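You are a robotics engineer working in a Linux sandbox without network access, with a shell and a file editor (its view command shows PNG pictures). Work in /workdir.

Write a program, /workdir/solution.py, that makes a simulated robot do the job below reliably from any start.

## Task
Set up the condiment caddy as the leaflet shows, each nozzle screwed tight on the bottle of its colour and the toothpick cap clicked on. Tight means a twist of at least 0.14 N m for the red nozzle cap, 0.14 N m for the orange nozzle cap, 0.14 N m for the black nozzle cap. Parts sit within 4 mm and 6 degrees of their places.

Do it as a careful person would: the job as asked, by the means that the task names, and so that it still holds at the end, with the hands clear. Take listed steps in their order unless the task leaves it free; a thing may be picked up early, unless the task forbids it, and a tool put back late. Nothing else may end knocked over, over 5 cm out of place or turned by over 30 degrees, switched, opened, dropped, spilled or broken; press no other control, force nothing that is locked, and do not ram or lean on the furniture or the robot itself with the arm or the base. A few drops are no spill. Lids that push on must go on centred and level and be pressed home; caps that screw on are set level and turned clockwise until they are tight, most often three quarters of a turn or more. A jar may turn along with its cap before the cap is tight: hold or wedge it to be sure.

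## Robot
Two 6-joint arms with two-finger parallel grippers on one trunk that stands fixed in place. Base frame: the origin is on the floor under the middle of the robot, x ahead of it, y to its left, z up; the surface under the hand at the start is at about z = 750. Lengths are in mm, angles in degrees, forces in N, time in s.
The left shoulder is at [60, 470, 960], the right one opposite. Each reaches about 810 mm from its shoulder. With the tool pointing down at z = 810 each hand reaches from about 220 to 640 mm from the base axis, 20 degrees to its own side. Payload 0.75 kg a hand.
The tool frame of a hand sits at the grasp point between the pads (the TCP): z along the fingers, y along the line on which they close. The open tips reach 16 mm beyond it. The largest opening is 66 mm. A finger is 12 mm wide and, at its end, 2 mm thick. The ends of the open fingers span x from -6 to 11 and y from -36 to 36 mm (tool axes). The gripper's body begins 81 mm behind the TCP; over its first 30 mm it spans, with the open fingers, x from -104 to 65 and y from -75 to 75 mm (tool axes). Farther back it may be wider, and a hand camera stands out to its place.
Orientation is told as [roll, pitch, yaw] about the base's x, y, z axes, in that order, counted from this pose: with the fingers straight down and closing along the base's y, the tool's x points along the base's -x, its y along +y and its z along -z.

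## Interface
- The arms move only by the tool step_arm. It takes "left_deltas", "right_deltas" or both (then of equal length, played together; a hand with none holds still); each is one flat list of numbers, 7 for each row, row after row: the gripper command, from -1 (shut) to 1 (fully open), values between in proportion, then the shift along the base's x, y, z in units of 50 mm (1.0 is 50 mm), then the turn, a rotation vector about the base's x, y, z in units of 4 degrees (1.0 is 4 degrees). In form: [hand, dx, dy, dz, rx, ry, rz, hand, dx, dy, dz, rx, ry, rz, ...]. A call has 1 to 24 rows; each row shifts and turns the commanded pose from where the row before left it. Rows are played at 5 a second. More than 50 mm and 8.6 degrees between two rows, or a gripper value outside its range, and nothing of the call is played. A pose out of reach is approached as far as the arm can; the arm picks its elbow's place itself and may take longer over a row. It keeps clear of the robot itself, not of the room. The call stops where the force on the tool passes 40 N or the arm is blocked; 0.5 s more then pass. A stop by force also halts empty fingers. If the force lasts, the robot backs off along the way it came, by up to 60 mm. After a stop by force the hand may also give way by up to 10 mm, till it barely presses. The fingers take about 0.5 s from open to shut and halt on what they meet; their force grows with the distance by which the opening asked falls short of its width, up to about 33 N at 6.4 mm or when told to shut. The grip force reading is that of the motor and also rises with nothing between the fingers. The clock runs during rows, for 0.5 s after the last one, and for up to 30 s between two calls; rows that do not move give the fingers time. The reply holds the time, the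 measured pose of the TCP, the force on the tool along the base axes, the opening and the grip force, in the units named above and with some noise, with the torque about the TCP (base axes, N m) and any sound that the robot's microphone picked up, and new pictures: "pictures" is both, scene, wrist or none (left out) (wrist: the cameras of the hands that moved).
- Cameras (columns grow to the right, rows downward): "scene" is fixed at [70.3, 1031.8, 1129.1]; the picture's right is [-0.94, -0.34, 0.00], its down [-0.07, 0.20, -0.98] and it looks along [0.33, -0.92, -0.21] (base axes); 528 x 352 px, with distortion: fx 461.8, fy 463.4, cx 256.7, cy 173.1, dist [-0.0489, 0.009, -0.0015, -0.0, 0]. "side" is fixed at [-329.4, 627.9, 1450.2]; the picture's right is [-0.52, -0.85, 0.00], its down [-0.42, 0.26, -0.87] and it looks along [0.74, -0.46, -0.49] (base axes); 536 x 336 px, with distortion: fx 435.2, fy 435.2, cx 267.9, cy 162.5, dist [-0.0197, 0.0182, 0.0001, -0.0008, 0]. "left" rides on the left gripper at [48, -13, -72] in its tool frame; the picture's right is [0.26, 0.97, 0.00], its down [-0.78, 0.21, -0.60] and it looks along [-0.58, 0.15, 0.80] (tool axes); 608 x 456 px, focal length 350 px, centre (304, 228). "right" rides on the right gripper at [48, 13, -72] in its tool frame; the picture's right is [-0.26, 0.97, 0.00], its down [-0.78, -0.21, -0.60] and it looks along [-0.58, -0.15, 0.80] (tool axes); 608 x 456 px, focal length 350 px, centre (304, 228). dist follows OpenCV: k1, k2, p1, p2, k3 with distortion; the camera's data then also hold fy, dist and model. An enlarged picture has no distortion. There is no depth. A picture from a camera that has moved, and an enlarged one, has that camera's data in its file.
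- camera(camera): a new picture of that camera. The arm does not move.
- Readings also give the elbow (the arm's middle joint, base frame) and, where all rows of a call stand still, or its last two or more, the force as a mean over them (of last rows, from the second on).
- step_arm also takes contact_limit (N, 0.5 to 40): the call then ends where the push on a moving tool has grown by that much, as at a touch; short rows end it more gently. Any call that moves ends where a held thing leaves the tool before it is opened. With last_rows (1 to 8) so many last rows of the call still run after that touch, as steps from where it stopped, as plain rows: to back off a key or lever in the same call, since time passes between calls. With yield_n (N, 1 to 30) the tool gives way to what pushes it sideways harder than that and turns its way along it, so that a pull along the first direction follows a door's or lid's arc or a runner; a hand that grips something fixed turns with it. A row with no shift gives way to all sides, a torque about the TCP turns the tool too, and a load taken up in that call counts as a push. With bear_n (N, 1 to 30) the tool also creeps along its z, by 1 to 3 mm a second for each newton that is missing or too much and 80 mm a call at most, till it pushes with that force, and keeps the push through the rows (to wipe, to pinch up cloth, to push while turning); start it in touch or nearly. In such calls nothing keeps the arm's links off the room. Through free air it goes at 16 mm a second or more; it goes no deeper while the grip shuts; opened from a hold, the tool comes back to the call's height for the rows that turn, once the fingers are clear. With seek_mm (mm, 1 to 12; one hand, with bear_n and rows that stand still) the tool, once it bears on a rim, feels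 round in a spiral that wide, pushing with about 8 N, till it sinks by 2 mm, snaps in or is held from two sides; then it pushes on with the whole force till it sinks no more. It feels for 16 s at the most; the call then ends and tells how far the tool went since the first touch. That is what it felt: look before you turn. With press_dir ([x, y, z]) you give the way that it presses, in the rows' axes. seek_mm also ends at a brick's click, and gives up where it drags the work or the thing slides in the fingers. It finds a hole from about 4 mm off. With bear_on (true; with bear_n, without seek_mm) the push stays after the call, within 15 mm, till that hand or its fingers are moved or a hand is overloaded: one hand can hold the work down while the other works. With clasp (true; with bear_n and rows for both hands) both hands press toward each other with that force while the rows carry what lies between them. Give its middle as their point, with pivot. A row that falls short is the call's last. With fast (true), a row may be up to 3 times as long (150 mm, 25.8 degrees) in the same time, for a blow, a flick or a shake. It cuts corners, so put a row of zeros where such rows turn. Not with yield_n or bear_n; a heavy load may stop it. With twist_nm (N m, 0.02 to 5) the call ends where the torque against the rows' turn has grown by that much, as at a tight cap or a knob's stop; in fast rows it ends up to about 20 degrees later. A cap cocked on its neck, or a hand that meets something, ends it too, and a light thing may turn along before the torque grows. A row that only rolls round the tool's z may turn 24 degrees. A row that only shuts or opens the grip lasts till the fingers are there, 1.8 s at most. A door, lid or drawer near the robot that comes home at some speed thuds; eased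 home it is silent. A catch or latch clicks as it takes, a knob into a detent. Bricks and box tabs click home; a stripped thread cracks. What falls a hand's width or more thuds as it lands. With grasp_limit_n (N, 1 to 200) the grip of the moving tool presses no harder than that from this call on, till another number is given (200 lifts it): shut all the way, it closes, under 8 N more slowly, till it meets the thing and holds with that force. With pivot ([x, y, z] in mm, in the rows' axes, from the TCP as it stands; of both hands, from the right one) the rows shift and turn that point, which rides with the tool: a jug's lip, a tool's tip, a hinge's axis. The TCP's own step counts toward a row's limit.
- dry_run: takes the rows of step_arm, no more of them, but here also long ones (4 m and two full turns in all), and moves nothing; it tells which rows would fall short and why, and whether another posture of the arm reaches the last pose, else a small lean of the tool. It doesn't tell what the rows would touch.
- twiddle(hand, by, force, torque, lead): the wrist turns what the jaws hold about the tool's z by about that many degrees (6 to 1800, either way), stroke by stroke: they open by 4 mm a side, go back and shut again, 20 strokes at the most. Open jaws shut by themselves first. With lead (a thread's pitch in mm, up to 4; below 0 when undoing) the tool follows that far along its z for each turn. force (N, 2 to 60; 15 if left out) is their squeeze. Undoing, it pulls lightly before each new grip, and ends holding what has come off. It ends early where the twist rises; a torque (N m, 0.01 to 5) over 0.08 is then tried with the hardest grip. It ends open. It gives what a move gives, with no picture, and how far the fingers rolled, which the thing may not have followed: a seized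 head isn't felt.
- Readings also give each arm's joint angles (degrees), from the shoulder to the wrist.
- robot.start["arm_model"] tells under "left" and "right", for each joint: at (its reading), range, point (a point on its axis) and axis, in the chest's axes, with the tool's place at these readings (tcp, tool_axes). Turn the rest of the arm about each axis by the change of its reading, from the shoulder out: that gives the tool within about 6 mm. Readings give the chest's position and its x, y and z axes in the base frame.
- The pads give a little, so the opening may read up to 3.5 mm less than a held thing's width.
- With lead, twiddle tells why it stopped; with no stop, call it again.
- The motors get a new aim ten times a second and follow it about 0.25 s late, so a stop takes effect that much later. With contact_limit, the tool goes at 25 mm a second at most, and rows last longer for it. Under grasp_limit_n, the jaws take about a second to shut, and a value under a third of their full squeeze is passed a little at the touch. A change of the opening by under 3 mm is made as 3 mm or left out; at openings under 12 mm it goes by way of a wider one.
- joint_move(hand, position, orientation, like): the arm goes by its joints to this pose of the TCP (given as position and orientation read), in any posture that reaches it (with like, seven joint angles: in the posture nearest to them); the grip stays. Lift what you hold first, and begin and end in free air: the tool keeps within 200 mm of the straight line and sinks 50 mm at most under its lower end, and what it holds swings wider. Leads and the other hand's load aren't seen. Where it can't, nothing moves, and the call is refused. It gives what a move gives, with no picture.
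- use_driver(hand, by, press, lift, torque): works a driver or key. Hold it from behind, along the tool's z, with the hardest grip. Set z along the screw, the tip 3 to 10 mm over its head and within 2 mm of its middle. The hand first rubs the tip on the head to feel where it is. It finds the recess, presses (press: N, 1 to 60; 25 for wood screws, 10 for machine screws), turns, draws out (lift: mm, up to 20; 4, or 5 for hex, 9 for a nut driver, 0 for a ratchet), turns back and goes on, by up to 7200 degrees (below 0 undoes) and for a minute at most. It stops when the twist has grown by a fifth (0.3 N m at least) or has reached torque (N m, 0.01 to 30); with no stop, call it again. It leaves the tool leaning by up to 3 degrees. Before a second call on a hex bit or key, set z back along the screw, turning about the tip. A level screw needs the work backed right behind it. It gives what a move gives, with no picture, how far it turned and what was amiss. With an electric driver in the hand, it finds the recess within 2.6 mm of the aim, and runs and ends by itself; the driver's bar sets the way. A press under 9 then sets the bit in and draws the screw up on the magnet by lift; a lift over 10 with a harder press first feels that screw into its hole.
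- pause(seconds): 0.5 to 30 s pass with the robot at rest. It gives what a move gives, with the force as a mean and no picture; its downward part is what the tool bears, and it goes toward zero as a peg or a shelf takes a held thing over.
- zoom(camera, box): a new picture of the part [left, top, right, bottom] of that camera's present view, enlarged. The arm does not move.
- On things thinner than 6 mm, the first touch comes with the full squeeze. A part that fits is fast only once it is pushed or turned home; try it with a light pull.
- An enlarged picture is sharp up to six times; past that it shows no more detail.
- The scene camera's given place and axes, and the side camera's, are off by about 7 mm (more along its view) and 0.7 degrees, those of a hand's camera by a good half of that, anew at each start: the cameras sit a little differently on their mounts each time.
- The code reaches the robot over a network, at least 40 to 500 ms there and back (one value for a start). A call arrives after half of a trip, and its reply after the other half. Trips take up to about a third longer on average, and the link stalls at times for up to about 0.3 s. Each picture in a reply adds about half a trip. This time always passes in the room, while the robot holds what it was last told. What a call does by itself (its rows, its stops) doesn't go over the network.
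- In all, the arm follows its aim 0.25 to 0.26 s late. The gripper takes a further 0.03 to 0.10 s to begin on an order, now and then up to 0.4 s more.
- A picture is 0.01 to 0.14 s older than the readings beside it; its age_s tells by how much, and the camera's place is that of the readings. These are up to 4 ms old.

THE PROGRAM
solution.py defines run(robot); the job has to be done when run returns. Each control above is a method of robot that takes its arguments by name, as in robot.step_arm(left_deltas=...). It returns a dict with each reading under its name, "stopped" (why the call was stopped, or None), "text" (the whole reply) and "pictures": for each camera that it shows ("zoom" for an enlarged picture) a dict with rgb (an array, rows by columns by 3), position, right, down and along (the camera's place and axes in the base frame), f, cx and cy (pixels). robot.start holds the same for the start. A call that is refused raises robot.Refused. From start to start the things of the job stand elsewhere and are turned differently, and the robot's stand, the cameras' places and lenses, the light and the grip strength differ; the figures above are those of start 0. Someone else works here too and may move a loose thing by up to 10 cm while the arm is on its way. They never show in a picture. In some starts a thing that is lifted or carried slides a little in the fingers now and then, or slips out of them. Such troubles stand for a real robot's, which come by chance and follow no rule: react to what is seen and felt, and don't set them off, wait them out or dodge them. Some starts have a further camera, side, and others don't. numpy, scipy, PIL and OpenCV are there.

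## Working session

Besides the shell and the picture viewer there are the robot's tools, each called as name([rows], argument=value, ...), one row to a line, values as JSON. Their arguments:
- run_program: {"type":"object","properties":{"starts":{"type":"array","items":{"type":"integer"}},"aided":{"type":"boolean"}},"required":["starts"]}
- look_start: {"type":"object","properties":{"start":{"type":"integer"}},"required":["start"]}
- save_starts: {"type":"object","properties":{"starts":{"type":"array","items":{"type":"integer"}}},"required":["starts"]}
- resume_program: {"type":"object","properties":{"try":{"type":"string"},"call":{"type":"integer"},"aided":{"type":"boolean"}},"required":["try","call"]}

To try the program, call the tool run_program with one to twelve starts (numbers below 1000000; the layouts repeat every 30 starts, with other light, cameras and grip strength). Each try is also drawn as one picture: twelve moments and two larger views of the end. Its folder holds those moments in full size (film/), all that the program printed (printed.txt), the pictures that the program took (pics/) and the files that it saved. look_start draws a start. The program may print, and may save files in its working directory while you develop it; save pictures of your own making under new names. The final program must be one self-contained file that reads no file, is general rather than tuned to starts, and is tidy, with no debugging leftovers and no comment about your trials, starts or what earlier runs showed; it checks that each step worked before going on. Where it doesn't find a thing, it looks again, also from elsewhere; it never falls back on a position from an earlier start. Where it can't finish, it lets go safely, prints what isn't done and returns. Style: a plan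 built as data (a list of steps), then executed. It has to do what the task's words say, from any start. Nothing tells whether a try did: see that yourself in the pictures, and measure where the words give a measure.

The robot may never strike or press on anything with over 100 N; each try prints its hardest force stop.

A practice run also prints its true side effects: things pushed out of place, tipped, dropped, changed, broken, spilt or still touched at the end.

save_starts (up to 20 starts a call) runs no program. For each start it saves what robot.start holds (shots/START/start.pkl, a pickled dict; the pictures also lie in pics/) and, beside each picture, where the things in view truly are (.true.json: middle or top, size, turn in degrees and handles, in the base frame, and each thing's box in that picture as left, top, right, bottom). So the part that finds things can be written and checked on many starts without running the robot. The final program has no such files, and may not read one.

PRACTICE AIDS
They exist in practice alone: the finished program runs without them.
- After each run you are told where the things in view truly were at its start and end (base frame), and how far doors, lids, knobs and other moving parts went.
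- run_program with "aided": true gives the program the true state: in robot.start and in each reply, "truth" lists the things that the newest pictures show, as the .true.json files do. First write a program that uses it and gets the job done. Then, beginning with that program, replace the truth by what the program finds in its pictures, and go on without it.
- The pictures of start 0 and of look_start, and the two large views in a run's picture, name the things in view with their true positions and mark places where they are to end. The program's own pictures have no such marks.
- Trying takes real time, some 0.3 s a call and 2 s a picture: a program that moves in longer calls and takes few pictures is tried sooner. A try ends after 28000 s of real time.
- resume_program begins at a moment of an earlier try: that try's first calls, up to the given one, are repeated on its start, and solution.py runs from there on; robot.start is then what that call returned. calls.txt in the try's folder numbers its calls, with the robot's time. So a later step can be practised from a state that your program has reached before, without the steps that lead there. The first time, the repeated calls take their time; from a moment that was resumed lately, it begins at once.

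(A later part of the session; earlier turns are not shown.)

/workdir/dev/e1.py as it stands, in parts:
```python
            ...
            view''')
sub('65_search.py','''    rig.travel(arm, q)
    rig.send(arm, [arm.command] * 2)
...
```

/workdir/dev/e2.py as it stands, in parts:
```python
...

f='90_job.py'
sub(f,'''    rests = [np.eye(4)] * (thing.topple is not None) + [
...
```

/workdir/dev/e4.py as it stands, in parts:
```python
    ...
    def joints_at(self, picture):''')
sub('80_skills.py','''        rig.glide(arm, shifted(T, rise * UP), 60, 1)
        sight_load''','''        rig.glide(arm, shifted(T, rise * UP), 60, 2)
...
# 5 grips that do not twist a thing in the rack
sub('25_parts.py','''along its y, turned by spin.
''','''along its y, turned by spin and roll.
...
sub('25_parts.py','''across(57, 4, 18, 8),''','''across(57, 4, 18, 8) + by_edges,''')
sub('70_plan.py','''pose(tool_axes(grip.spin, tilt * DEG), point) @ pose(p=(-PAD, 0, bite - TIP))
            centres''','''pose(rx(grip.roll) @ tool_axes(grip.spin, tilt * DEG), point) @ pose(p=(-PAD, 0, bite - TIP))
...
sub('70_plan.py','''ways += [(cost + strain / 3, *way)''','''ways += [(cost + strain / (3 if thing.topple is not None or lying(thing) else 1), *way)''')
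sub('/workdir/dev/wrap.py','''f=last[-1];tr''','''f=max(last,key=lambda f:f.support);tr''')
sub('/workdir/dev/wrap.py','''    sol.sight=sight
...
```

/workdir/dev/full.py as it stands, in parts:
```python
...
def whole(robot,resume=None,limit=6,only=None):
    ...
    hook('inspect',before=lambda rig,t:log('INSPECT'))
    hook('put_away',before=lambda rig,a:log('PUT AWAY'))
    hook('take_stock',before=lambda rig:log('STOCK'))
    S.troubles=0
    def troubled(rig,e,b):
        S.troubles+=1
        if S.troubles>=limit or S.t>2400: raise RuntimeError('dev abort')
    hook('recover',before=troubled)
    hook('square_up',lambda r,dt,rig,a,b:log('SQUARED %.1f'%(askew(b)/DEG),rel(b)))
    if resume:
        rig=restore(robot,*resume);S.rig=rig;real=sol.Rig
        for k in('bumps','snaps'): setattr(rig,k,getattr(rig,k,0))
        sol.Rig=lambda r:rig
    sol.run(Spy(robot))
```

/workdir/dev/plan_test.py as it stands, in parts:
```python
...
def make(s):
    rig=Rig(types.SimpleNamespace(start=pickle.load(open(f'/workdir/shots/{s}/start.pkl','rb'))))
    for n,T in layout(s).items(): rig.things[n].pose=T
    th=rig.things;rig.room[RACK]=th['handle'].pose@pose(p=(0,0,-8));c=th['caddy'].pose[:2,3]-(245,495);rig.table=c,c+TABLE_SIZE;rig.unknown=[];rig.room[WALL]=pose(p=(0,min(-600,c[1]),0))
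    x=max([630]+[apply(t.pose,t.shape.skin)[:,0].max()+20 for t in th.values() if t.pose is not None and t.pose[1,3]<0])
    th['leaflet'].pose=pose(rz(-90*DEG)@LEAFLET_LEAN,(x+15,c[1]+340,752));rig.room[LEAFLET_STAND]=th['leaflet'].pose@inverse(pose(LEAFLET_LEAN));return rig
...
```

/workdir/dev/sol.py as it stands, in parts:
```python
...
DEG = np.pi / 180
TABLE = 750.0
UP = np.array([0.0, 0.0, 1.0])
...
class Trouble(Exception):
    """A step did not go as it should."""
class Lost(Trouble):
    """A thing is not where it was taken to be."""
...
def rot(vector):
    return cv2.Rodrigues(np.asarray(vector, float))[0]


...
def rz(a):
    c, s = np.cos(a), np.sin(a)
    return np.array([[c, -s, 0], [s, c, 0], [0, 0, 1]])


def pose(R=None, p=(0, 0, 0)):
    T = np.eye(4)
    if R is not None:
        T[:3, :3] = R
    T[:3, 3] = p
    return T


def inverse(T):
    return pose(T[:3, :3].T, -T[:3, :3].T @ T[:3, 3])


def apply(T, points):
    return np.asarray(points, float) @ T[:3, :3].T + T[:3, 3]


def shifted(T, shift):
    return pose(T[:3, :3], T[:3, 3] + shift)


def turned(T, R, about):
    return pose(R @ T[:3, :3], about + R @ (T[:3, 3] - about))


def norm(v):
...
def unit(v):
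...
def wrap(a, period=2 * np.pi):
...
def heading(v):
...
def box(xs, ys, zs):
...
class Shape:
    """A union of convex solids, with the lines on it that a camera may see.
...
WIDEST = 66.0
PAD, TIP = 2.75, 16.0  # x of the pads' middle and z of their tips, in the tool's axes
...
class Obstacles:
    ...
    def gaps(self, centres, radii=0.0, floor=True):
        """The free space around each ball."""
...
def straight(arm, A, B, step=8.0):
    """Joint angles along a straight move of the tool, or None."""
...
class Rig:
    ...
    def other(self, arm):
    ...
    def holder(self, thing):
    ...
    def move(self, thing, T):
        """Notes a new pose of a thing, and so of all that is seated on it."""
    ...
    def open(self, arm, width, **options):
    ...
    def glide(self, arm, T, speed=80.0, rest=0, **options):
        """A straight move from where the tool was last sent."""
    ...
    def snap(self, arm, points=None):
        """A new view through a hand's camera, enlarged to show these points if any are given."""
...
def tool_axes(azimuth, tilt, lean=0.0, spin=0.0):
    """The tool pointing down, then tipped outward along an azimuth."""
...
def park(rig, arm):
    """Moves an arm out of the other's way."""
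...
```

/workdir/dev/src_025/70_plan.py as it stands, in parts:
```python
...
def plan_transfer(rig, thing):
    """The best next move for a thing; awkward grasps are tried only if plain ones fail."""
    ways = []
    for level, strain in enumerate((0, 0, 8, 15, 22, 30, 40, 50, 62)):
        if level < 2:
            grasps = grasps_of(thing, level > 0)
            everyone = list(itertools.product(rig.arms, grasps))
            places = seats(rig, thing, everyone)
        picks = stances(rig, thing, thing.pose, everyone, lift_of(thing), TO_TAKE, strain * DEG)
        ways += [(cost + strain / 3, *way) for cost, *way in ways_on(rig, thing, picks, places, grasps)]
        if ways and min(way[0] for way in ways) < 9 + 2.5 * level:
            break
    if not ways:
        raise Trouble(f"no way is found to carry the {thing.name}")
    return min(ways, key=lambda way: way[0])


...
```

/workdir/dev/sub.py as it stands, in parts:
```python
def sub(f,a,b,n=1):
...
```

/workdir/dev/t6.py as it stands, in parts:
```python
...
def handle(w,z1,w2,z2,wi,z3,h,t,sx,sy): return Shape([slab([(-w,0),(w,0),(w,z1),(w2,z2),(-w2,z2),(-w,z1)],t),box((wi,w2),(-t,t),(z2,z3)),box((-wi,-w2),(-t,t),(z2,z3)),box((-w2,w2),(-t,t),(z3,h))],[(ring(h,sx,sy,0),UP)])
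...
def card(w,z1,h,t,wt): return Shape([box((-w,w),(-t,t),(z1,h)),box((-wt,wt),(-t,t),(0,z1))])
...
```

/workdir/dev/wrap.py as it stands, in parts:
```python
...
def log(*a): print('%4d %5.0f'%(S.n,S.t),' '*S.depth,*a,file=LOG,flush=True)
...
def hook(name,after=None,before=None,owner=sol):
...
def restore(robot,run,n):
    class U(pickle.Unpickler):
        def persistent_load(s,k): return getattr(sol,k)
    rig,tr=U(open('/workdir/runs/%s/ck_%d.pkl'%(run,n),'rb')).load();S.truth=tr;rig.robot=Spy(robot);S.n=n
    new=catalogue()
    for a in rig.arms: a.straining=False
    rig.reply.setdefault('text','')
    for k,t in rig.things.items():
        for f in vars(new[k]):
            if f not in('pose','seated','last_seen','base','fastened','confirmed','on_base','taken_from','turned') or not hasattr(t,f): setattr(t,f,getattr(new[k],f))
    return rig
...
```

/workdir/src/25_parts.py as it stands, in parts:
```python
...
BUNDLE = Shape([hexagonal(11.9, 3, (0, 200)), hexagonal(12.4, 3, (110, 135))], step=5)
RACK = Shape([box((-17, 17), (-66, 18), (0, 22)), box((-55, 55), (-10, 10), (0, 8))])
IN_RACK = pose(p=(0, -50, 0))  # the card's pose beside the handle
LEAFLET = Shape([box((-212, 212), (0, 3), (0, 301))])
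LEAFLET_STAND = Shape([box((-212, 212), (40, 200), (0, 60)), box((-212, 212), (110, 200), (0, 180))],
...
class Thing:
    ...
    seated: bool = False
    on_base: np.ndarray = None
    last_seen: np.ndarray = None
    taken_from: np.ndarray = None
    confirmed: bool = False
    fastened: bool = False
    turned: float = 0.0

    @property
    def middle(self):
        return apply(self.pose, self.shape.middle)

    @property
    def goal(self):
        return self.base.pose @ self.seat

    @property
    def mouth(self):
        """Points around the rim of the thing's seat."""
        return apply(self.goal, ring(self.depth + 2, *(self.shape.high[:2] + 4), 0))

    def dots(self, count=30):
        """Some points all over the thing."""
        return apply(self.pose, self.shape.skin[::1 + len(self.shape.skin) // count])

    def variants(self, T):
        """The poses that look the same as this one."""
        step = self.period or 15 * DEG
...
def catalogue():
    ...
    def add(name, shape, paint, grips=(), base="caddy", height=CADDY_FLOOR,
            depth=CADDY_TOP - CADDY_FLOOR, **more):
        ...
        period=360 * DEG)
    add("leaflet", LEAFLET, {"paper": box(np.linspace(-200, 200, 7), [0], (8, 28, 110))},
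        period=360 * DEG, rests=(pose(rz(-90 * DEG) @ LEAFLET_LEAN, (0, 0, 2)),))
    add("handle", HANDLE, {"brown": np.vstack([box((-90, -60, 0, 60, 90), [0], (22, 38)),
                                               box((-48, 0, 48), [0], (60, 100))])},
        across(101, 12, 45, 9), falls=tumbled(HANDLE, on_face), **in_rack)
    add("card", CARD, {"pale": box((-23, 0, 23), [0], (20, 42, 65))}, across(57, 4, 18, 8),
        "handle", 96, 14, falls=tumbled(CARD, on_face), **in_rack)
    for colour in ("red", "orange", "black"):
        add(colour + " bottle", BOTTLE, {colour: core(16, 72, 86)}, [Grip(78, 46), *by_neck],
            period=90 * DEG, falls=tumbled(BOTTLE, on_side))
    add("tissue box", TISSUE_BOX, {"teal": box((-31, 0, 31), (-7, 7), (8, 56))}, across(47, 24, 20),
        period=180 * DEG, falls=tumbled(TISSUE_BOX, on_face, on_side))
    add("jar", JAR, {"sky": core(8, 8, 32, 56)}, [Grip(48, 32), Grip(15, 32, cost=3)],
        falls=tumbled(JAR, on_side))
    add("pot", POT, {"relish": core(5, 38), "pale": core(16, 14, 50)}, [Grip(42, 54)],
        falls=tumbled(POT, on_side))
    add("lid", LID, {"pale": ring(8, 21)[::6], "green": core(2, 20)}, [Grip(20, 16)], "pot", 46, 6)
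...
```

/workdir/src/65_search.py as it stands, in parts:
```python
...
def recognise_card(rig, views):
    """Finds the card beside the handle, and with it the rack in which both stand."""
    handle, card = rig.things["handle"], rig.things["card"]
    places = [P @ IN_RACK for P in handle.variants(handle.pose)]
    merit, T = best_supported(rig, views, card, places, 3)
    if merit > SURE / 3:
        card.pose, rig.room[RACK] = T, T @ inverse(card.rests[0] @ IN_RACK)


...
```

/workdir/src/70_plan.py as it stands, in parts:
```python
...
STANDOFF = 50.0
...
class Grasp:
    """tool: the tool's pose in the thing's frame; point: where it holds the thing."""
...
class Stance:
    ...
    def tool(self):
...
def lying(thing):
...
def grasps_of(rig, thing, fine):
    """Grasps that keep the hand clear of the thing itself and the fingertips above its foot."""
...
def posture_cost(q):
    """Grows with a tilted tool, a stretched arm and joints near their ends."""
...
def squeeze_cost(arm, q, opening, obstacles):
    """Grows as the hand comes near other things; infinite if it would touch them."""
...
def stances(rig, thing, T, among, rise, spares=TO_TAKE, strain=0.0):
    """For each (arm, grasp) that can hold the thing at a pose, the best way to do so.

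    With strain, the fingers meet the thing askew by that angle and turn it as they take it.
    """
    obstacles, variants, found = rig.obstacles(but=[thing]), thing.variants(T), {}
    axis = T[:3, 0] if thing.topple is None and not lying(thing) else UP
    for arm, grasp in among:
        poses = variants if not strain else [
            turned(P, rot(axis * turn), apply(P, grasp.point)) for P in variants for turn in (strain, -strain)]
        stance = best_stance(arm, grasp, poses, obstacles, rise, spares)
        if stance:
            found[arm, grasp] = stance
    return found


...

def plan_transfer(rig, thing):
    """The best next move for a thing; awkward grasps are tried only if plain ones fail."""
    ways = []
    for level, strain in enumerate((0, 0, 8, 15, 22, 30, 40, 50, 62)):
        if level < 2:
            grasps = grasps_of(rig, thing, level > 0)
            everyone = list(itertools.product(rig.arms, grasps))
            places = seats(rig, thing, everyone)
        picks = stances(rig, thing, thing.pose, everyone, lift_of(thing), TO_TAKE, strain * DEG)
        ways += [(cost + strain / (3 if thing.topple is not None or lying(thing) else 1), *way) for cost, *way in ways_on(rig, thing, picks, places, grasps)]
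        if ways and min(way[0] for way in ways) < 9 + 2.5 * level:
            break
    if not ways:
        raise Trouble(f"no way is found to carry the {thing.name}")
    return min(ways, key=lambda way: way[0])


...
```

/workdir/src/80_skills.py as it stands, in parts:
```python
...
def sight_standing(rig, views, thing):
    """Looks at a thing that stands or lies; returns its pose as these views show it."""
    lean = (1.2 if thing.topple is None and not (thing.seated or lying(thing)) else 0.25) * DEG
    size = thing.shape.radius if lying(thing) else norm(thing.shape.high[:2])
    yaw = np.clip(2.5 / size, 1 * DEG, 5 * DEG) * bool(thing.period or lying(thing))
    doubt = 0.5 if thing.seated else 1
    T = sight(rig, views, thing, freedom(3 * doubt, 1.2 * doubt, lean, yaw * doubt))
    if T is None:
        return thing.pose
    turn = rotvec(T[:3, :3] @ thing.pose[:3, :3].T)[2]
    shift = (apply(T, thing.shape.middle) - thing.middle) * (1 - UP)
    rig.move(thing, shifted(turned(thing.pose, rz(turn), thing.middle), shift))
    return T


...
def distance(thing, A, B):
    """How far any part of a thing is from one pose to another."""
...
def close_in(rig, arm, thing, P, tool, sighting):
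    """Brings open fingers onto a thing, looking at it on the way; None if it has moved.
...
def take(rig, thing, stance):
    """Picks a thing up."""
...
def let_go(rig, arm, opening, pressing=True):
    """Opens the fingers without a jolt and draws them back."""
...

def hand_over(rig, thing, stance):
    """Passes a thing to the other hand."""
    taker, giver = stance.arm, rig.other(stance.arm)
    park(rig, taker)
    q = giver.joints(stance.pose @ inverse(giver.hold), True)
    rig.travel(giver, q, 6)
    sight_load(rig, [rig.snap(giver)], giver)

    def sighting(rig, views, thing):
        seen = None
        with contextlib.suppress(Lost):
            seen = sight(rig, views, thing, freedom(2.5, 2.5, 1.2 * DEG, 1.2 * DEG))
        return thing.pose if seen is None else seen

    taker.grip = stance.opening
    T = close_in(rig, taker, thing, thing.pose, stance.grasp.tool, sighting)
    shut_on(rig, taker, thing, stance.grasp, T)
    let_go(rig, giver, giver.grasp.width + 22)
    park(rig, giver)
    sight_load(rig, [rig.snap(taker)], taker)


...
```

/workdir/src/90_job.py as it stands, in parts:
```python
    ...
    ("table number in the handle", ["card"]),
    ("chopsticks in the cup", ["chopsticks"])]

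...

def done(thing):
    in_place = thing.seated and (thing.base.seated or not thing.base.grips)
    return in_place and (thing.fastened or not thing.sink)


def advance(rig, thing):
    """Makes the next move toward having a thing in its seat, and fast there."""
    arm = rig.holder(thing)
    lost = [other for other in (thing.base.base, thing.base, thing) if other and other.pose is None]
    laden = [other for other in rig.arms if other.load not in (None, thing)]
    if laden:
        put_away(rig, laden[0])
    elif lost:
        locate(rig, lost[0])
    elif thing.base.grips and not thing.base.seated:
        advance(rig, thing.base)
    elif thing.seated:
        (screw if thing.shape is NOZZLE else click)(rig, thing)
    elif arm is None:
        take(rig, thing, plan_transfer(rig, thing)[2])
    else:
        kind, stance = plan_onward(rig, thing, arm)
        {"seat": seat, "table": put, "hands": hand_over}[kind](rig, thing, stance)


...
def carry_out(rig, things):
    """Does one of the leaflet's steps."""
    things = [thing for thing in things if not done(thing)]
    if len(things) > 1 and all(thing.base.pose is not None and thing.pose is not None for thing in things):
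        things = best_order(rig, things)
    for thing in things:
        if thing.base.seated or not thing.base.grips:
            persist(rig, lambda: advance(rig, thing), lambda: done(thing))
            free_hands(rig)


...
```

View /workdir/dev/t.png

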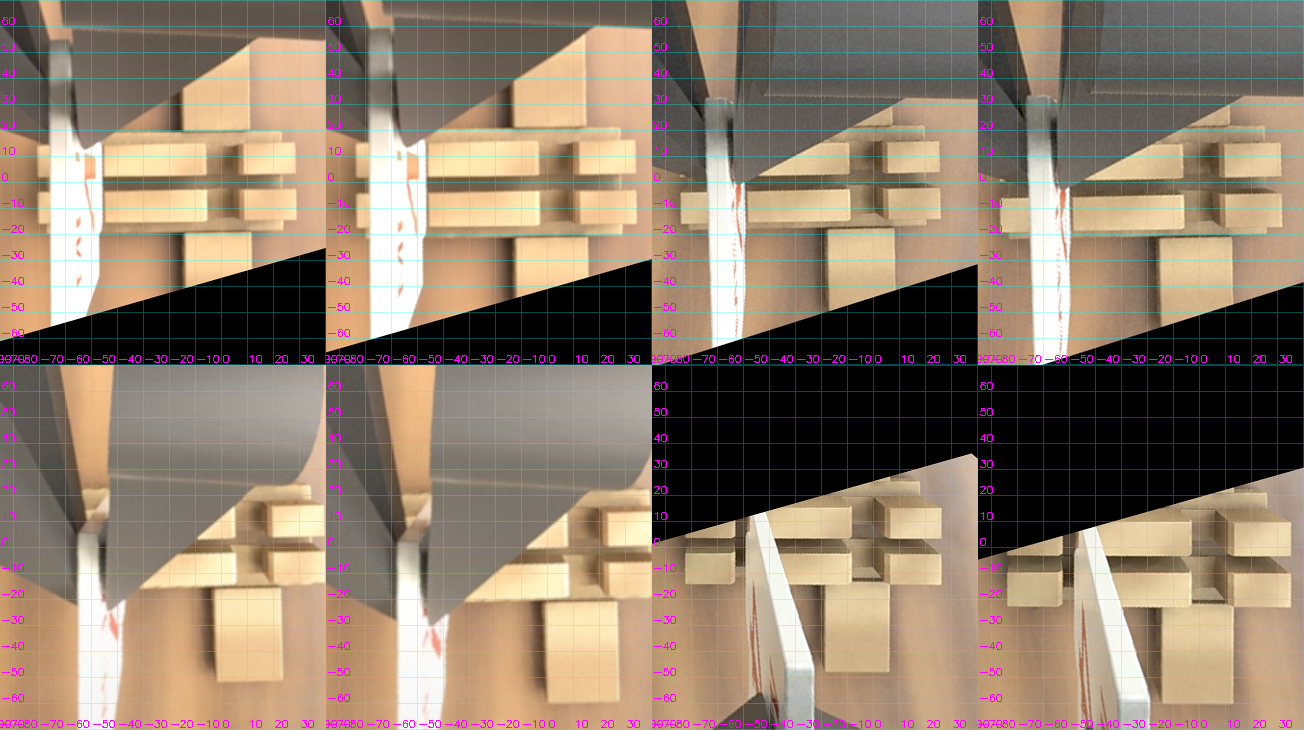

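```bash
cd /workdir/dev && cat > e5.py <<'E'
from sub import sub
sub('25_parts.py','''RACK = Shape([box((-17, 17), (-66, 18), (0, 22)), box((-55, 55), (-10, 10), (0, 8))])
IN_RACK = pose(p=(0, -50, 0))  # the card's pose beside the handle
''','''RACK = Shape([box((-71, 28), (-20, 20), (0, 8)), box((-14, 14), (-60, 60), (0, 8)),
              *(box(xs, ys, (8, 20)) for xs in ((-71, -52.6), (-47.4, -6.7), (6.7, 28))
                for ys in ((-15, -3), (3, 15)))])
HANDLE_IN_RACK, CARD_IN_RACK = (pose(rz(-90 * DEG), (x, 0, 8)) for x in (0, -50))
''')
sub('25_parts.py','''    for colour in ("red", "orange", "black"):
        add(colour + " bottle"''','''    add("rack", RACK, {"beech": box((-62, -36, -18, 18), (-9, 9), [20])}, period=360 * DEG, rests=(),
        falls=(np.eye(4),))
    for colour in ("red", "orange", "black"):
        add(colour + " bottle"''')
sub('65_search.py','''    places = [P @ IN_RACK for P in handle.variants(handle.pose)]''','''    places = [P @ inverse(HANDLE_IN_RACK) @ CARD_IN_RACK for P in handle.variants(handle.pose)]''')
sub('65_search.py','''card.pose, rig.room[RACK] = T, T @ inverse(card.rests[0] @ IN_RACK)''','''card.pose, rig.things["rack"].pose = T, T @ inverse(CARD_IN_RACK)''')
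sub('70_plan.py','''def plan_transfer(rig, thing):
    """The best next move for a thing; awkward grasps are tried only if plain ones fail."""
    ways = []
    for level, strain in enumerate((0, 0, 8, 15, 22, 30, 40, 50, 62)):
''','''def racked(rig):
    """The things that stand in the rack."""
    rack = rig.things["rack"]
    return [thing for thing in (rig.things["handle"], rig.things["card"])
            if thing.pose is not None and rack.pose is not None and not rig.holder(thing)
            and not lying(thing) and norm(thing.pose[:3, 3] - rack.middle) < 45]


def handy(rig, thing):
    """Whether a hand can take a thing squarely and with ease."""
    among = itertools.product(rig.arms, grasps_of(rig, thing, False))
    return any(stance.cost < 3 for stance in stances(rig, thing, thing.pose, among, 30).values())


def shift_rack(rig, T):
    """Notes a new pose of the rack, and so of what stands in it."""
    rack = rig.things["rack"]
    change = T @ inverse(rack.pose)
    for thing in [rack, *racked(rig)]:
        rig.move(thing, change @ thing.pose)


def plan_slide(rig, goal):
    """How to hold the rack by an end and slide it to a pose; None if there is no clear way."""
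    rack, best = rig.things["rack"], (np.inf, None)
    parts = [rack, *racked(rig)]
    obstacles = rig.obstacles(but=parts)
    skin = np.vstack([apply(inverse(rack.pose) @ part.pose, part.shape.skin) for part in parts])
    ends = [Grasp(pose(tool_axes(0, tilt * DEG), point) @ pose(p=(-PAD, 0, -TIP)), point, 40)
            for tilt in range(-60, 61, 10) for x in (-61, 20)
            for point in [np.array([x, 0, 3.5 + 6 * abs(np.sin(tilt * DEG))])]]
    for stance in stances(rig, rack, rack.pose, itertools.product(rig.arms, ends), 0).values():
        arm, T = stance.arm, goal @ stance.grasp.tool
        path = straight(arm, stance.tool, T, 20)
        if path and straight(arm, T, shifted(T, -STANDOFF * T[:3, 2])):
            cost = stance.cost + max(posture_cost(q) + squeeze_cost(arm, q, WIDEST, obstacles) for q in path)
            swept = np.vstack([apply(arm.tool(q) @ inverse(stance.grasp.tool), skin) for q in path])
            if cost < best[0] and obstacles.gaps(swept, floor=False).min() > 8:
                best = cost, stance
    return best[1]


def nearer_rack(rig):
    """The least shift and turn of the rack that makes its things handy; None if there is none."""
    rack = rig.things["rack"]
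    start, middle = rack.pose, rack.middle
    inward = min(((arm.shoulder - middle) * (1 - UP) for arm in rig.arms), key=norm)
    for shift, turn in sorted(itertools.product(range(30, 200, 30), (0, -20, 20, -40, 40)),
                              key=lambda move: move[0] + 1.6 * abs(move[1])):
        goal = shifted(turned(start, rz(turn * DEG), middle), shift * unit(inward))
        shift_rack(rig, shifted(goal, -10 * unit(inward)))
        good = all(handy(rig, thing) for thing in racked(rig))
        shift_rack(rig, start)
        if good and plan_slide(rig, goal):
            return goal
    return None


def plan_transfer(rig, thing):
    """The best next move for a thing; awkward grasps are tried only if plain ones fail."""
    ways, strains = [], () if thing in racked(rig) else (8, 15, 22, 30, 40, 50, 62)
    for level, strain in enumerate((0, 0, *strains)):
''')
sub('70_plan.py','''ways += [(cost + strain / (3 if thing.topple is not None or lying(thing) else 1), *way)''','''ways += [(cost + strain / 3, *way)''')
sub('70_plan.py','''    axis = T[:3, 0] if thing.topple is None and not lying(thing) else UP
''','')
sub('70_plan.py','''rot(axis * turn)''','''rz(turn)''')
sub('80_skills.py','''def hand_over(rig, thing, stance):''','''def slide_rack(rig, goal):
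    """Slides the rack over the table, with what stands in it."""
    rack, stance = rig.things["rack"], plan_slide(rig, goal)
    if stance is None:
        raise Trouble("no way is found to slide the rack")
    arm = stance.arm
    park(rig, rig.other(arm))
    arm.grip = stance.opening
    T = close_in(rig, arm, rack, stance.pose, stance.grasp.tool, sight_standing)
    if T is None:
        return
    rig.open(arm, 0, grasp_limit_n=200)
    if arm.opening < 24:
        raise Lost(rack)
    if rack.taken_from is None:
        rack.taken_from = rack.pose
    hold = inverse(arm.tool()) @ rack.pose
    rig.glide(arm, shifted(goal @ inverse(rack.pose) @ T, 2 * UP), 40, 2)
    P = arm.tool() @ hold
    shift_rack(rig, pose(rz(heading(P[:3, 0])), [*P[:2, 3], TABLE]))
    let_go(rig, arm, WIDEST)
    sight_standing(rig, [rig.snap(arm)], rack)


def fetch(rig, thing):
    """Picks a thing up, or first draws the rack in which it stands within easy reach."""
    goal = nearer_rack(rig) if thing in racked(rig) and not handy(rig, thing) else None
    if goal is None:
        take(rig, thing, plan_transfer(rig, thing)[2])
    else:
        slide_rack(rig, goal)


def hand_over(rig, thing, stance):''')
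sub('90_job.py','''    ("chopsticks in the cup", ["chopsticks"])]''','''    ("chopsticks in the cup", ["chopsticks"]),
    ("empty rack left where it stood", ["rack"])]''')
sub('90_job.py','''def done(thing):
    in_place''','''def done(thing):
    if thing.shape is RACK:
        return thing.taken_from is None or (
            thing.pose is not None and distance(thing, thing.pose, thing.taken_from) < 20)
    in_place''')
sub('90_job.py','''    lost = [other for other in (thing.base.base, thing.base, thing) if other and other.pose is None]
''','''    lost = [other for other in (*thing.bases, thing) if other.pose is None]
''')
sub('90_job.py','''    elif thing.base.grips and not thing.base.seated:
        advance''','''    elif thing.shape is RACK:
        slide_rack(rig, thing.taken_from)
    elif not thing.due:
        advance''')
sub('90_job.py','''        take(rig, thing, plan_transfer(rig, thing)[2])
''','''        fetch(rig, thing)
''')
sub('90_job.py','''    in_place = thing.seated and (thing.base.seated or not thing.base.grips)
    return in_place and (thing.fastened or not thing.sink)''','''    return thing.seated and thing.due and (thing.fastened or not thing.sink)''')
sub('90_job.py','''        if thing.base.seated or not thing.base.grips:''','''        if thing.due:''')
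sub('25_parts.py','''    @property
    def mouth(self):''','''    @property
    def bases(self):
        """What the thing goes on, from the caddy upward."""
        return [*self.base.bases, self.base] if self.base else []

    @property
    def due(self):
        """Whether what it goes on is in place."""
        return all(base.seated for base in self.bases[1:])

    @property
    def mouth(self):''')
sub('/workdir/dev/plan_test.py',"rig.room[RACK]=th['handle'].pose@pose(p=(0,0,-8));","th['rack'].pose=min((P@inverse(HANDLE_IN_RACK) for P in th['handle'].variants(th['handle'].pose)),key=lambda R:norm((R@CARD_IN_RACK-th['card'].pose)[:3,3]));")
sub('/workdir/dev/wrap.py',"    for k,t in rig.things.items():\n        for f","    rig.things.setdefault('rack',new['rack'])\n    for k,t in rig.things.items():\n        for f")
sub('/workdir/dev/full.py',"    hook('square_up'","    hook('slide_rack',lambda r,dt,rig,g:log('SLID',(rig.things['rack'].pose-g)[:3,3].round(1),'home %.0f'%distance(rig.things['rack'],rig.things['rack'].pose,rig.things['rack'].taken_from) if rig.things['rack'].taken_from is not None else ''),before=lambda rig,g:log('SLIDE',rig.things['rack'].pose[:2,3].round(),g[:2,3].round(),round(wrap(heading(g[:3,0])-heading(rig.things['rack'].pose[:3,0]))/DEG)))\n    hook('square_up'")
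E
python3 e5.py; ../build.sh; cat > hp.py <<'E'
from plan_test import *
for s in map(int,sys.argv[1:]):
    rig=make(s);th=rig.things;out=[];t0=time.time();home=th['rack'].pose
    for n,t in th.items():
        if t.grips and n not in('handle','card','chopsticks'): t.pose=shifted(t.goal,-t.sink*UP);t.seated=True;t.on_base=t.seat
    for n in ('handle','card'):
        t=th[n]
        if not handy(rig,t):
            g=nearer_rack(rig)
            if g is None: out.append('NOSLIDE')
            else:
                st=plan_slide(rig,g);out.append('slide %.0f/%.0f tilt %.0f c%.1f'%(norm(apply(g,RACK.middle)-th['rack'].middle),wrap(heading(g[:3,0])-heading(home[:3,0]))/DEG,st.grasp.tilt/DEG,st.cost));shift_rack(rig,g)
        try:
            c,kind,a,b=plan_transfer(rig,t);out.append('%s t%d %.1f %s %.0f'%(n[0],a.grasp.tilt/DEG,a.cost,kind,c))
        except Trouble as e: out.append(n+' FAIL')
        t.pose=t.goal;t.seated=True;t.on_base=t.seat
    if th['rack'].pose is not home and norm(th['rack'].pose-home).max()>1: out.append('back %s'%bool(plan_slide(rig,home)))
    print(s,' | '.join(out),'%ds'%(time.time()-t0),flush=True)
E
export OMP_NUM_THREADS=1; (python3 hp.py $(seq 0 12) > hp1.txt 2>&1 &  python3 hp.py $(seq 13 29) > hp2.txt 2>&1; wait); cat hp1.txt hp2.txt
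```

```text
0 h t50 1.7 hands 6 | c t39 1.1 hands 5 1s
1 h t19 0.2 hands 5 | c t39 0.9 seat 2 1s
2 h t29 0.5 hands 5 | c t59 1.4 seat 3 1s
3 slide 30/-20 tilt 30 c0.7 | h t50 1.8 seat 4 | c t59 1.8 seat 4 | back True 1s
4 h t19 0.7 hands 5 | c t19 0.7 hands 5 1s
5 h t39 1.1 hands 6 | c t29 0.5 seat 1 1s
6 h t59 1.8 hands 6 | c t39 1.1 hands 5 1s
7 slide 30/-40 tilt 30 c0.6 | h t50 2.1 hands 7 | c t29 1.1 hands 5 | back True 1s
8 h t19 0.3 hands 5 | c t39 0.7 seat 2 1s
9 slide 180/-40 tilt 0 c0.2 | h t0 1.3 hands 7 | c t9 0.8 hands 5 | back False 12s
10 slide 60/0 tilt 30 c0.8 | h t39 1.1 hands 6 | c t29 0.9 hands 5 | back True 1s
11 h t29 0.9 seat 3 | c t39 0.7 seat 2 1s
12 h t50 1.2 hands 6 | c t59 1.4 seat 3 0s
13 h t39 1.2 hands 6 | c t29 0.9 hands 5 0s
14 slide 60/0 tilt 30 c0.7 | h t59 1.9 seat 5 | c t9 0.6 hands 5 | back True 1s
15 h t9 0.2 seat 3 | c t19 0.3 seat 1 1s
16 slide 60/0 tilt 30 c0.9 | h t29 1.3 seat 3 | c t39 0.7 seat 2 | back True 1s
17 h t29 0.5 hands 5 | c t29 0.9 hands 5 1s
18 h t9 0.2 seat 3 | c t19 0.3 seat 1 1s
19 h t29 0.4 hands 5 | c t50 1.4 seat 2 1s
20 h t39 0.8 hands 5 | c t59 1.4 seat 3 1s
21 h t29 0.5 hands 5 | c t59 1.8 seat 4 0s
numpy/linalg/_linalg.py:2828: RuntimeWarning: overflow encountered in multiply
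  s = (x.conj() * x).real
/workdir/dev/sol.py:1855: RuntimeWarning: overflow encountered in matmul
  rig.move(thing, change @ thing.pose)
/workdir/dev/sol.py:75: RuntimeWarning: invalid value encountered in matmul
  return np.asarray(points, float) @ T[:3, :3].T + T[:3, 3]
/workdir/dev/sol.py:71: RuntimeWarning: invalid value encountered in matmul
  return pose(T[:3, :3].T, -T[:3, :3].T @ T[:3, 3])
/workdir/dev/sol.py:1863: RuntimeWarning: invalid value encountered in matmul
  skin = np.vstack([apply(inverse(rack.pose) @ part.pose, part.shape.skin) for part in parts])
/workdir/dev/sol.py:349: RuntimeWarning: invalid value encountered in matmul
  return [T @ pose(rz(k * step)) for k in range(round(2 * np.pi / step))]
/workdir/dev/sol.py:1853: RuntimeWarning: invalid value encountered in matmul
  change = T @ inverse(rack.pose)
/workdir/dev/sol.py:1855: RuntimeWarning: invalid value encountered in matmul
  rig.move(thing, change @ thing.pose)
22 NOSLIDE | handle FAIL | NOSLIDE | c t0 0.9 hands 11 16s
23 h t19 1.0 seat 4 | c t39 1.4 seat 2 1s
24 h t50 1.6 hands 6 | c t39 1.0 seat 2 1s
25 h t29 0.5 hands 5 | c t39 0.7 seat 2 1s
26 h t39 1.8 hands 9 | c t50 1.0 seat 2 1s
27 h t29 0.9 seat 3 | c t29 0.5 seat 1 1s
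28 h t19 0.7 hands 5 | c t39 0.8 seat 2 1s
29 h t59 2.6 hands 7 | c t59 1.4 seat 3 1s
```

```bash
cd /workdir; ls; wc -l src/*.py; cat build.sh
```

```text
build.sh
dev
pics
runs
shots
solution.py
src
start0
    36 src/00_head.py
    79 src/10_geometry.py
   110 src/20_shapes.py
   192 src/25_parts.py
   181 src/30_arm.py
   216 src/40_edges.py
   164 src/45_find.py
   295 src/50_motion.py
   142 src/60_calibrate.py
   147 src/65_search.py
   408 src/70_plan.py
   375 src/80_skills.py
   121 src/85_fasten.py
   144 src/90_job.py
  2610 total
#!/bin/bash
# concatenates src/*.py into dev/sol.py; "build.sh final" also writes solution.py
cd /workdir; cat src/*.py > dev/sol.py
[ "$1" = final ] && cp dev/sol.py solution.py
exit 0
```

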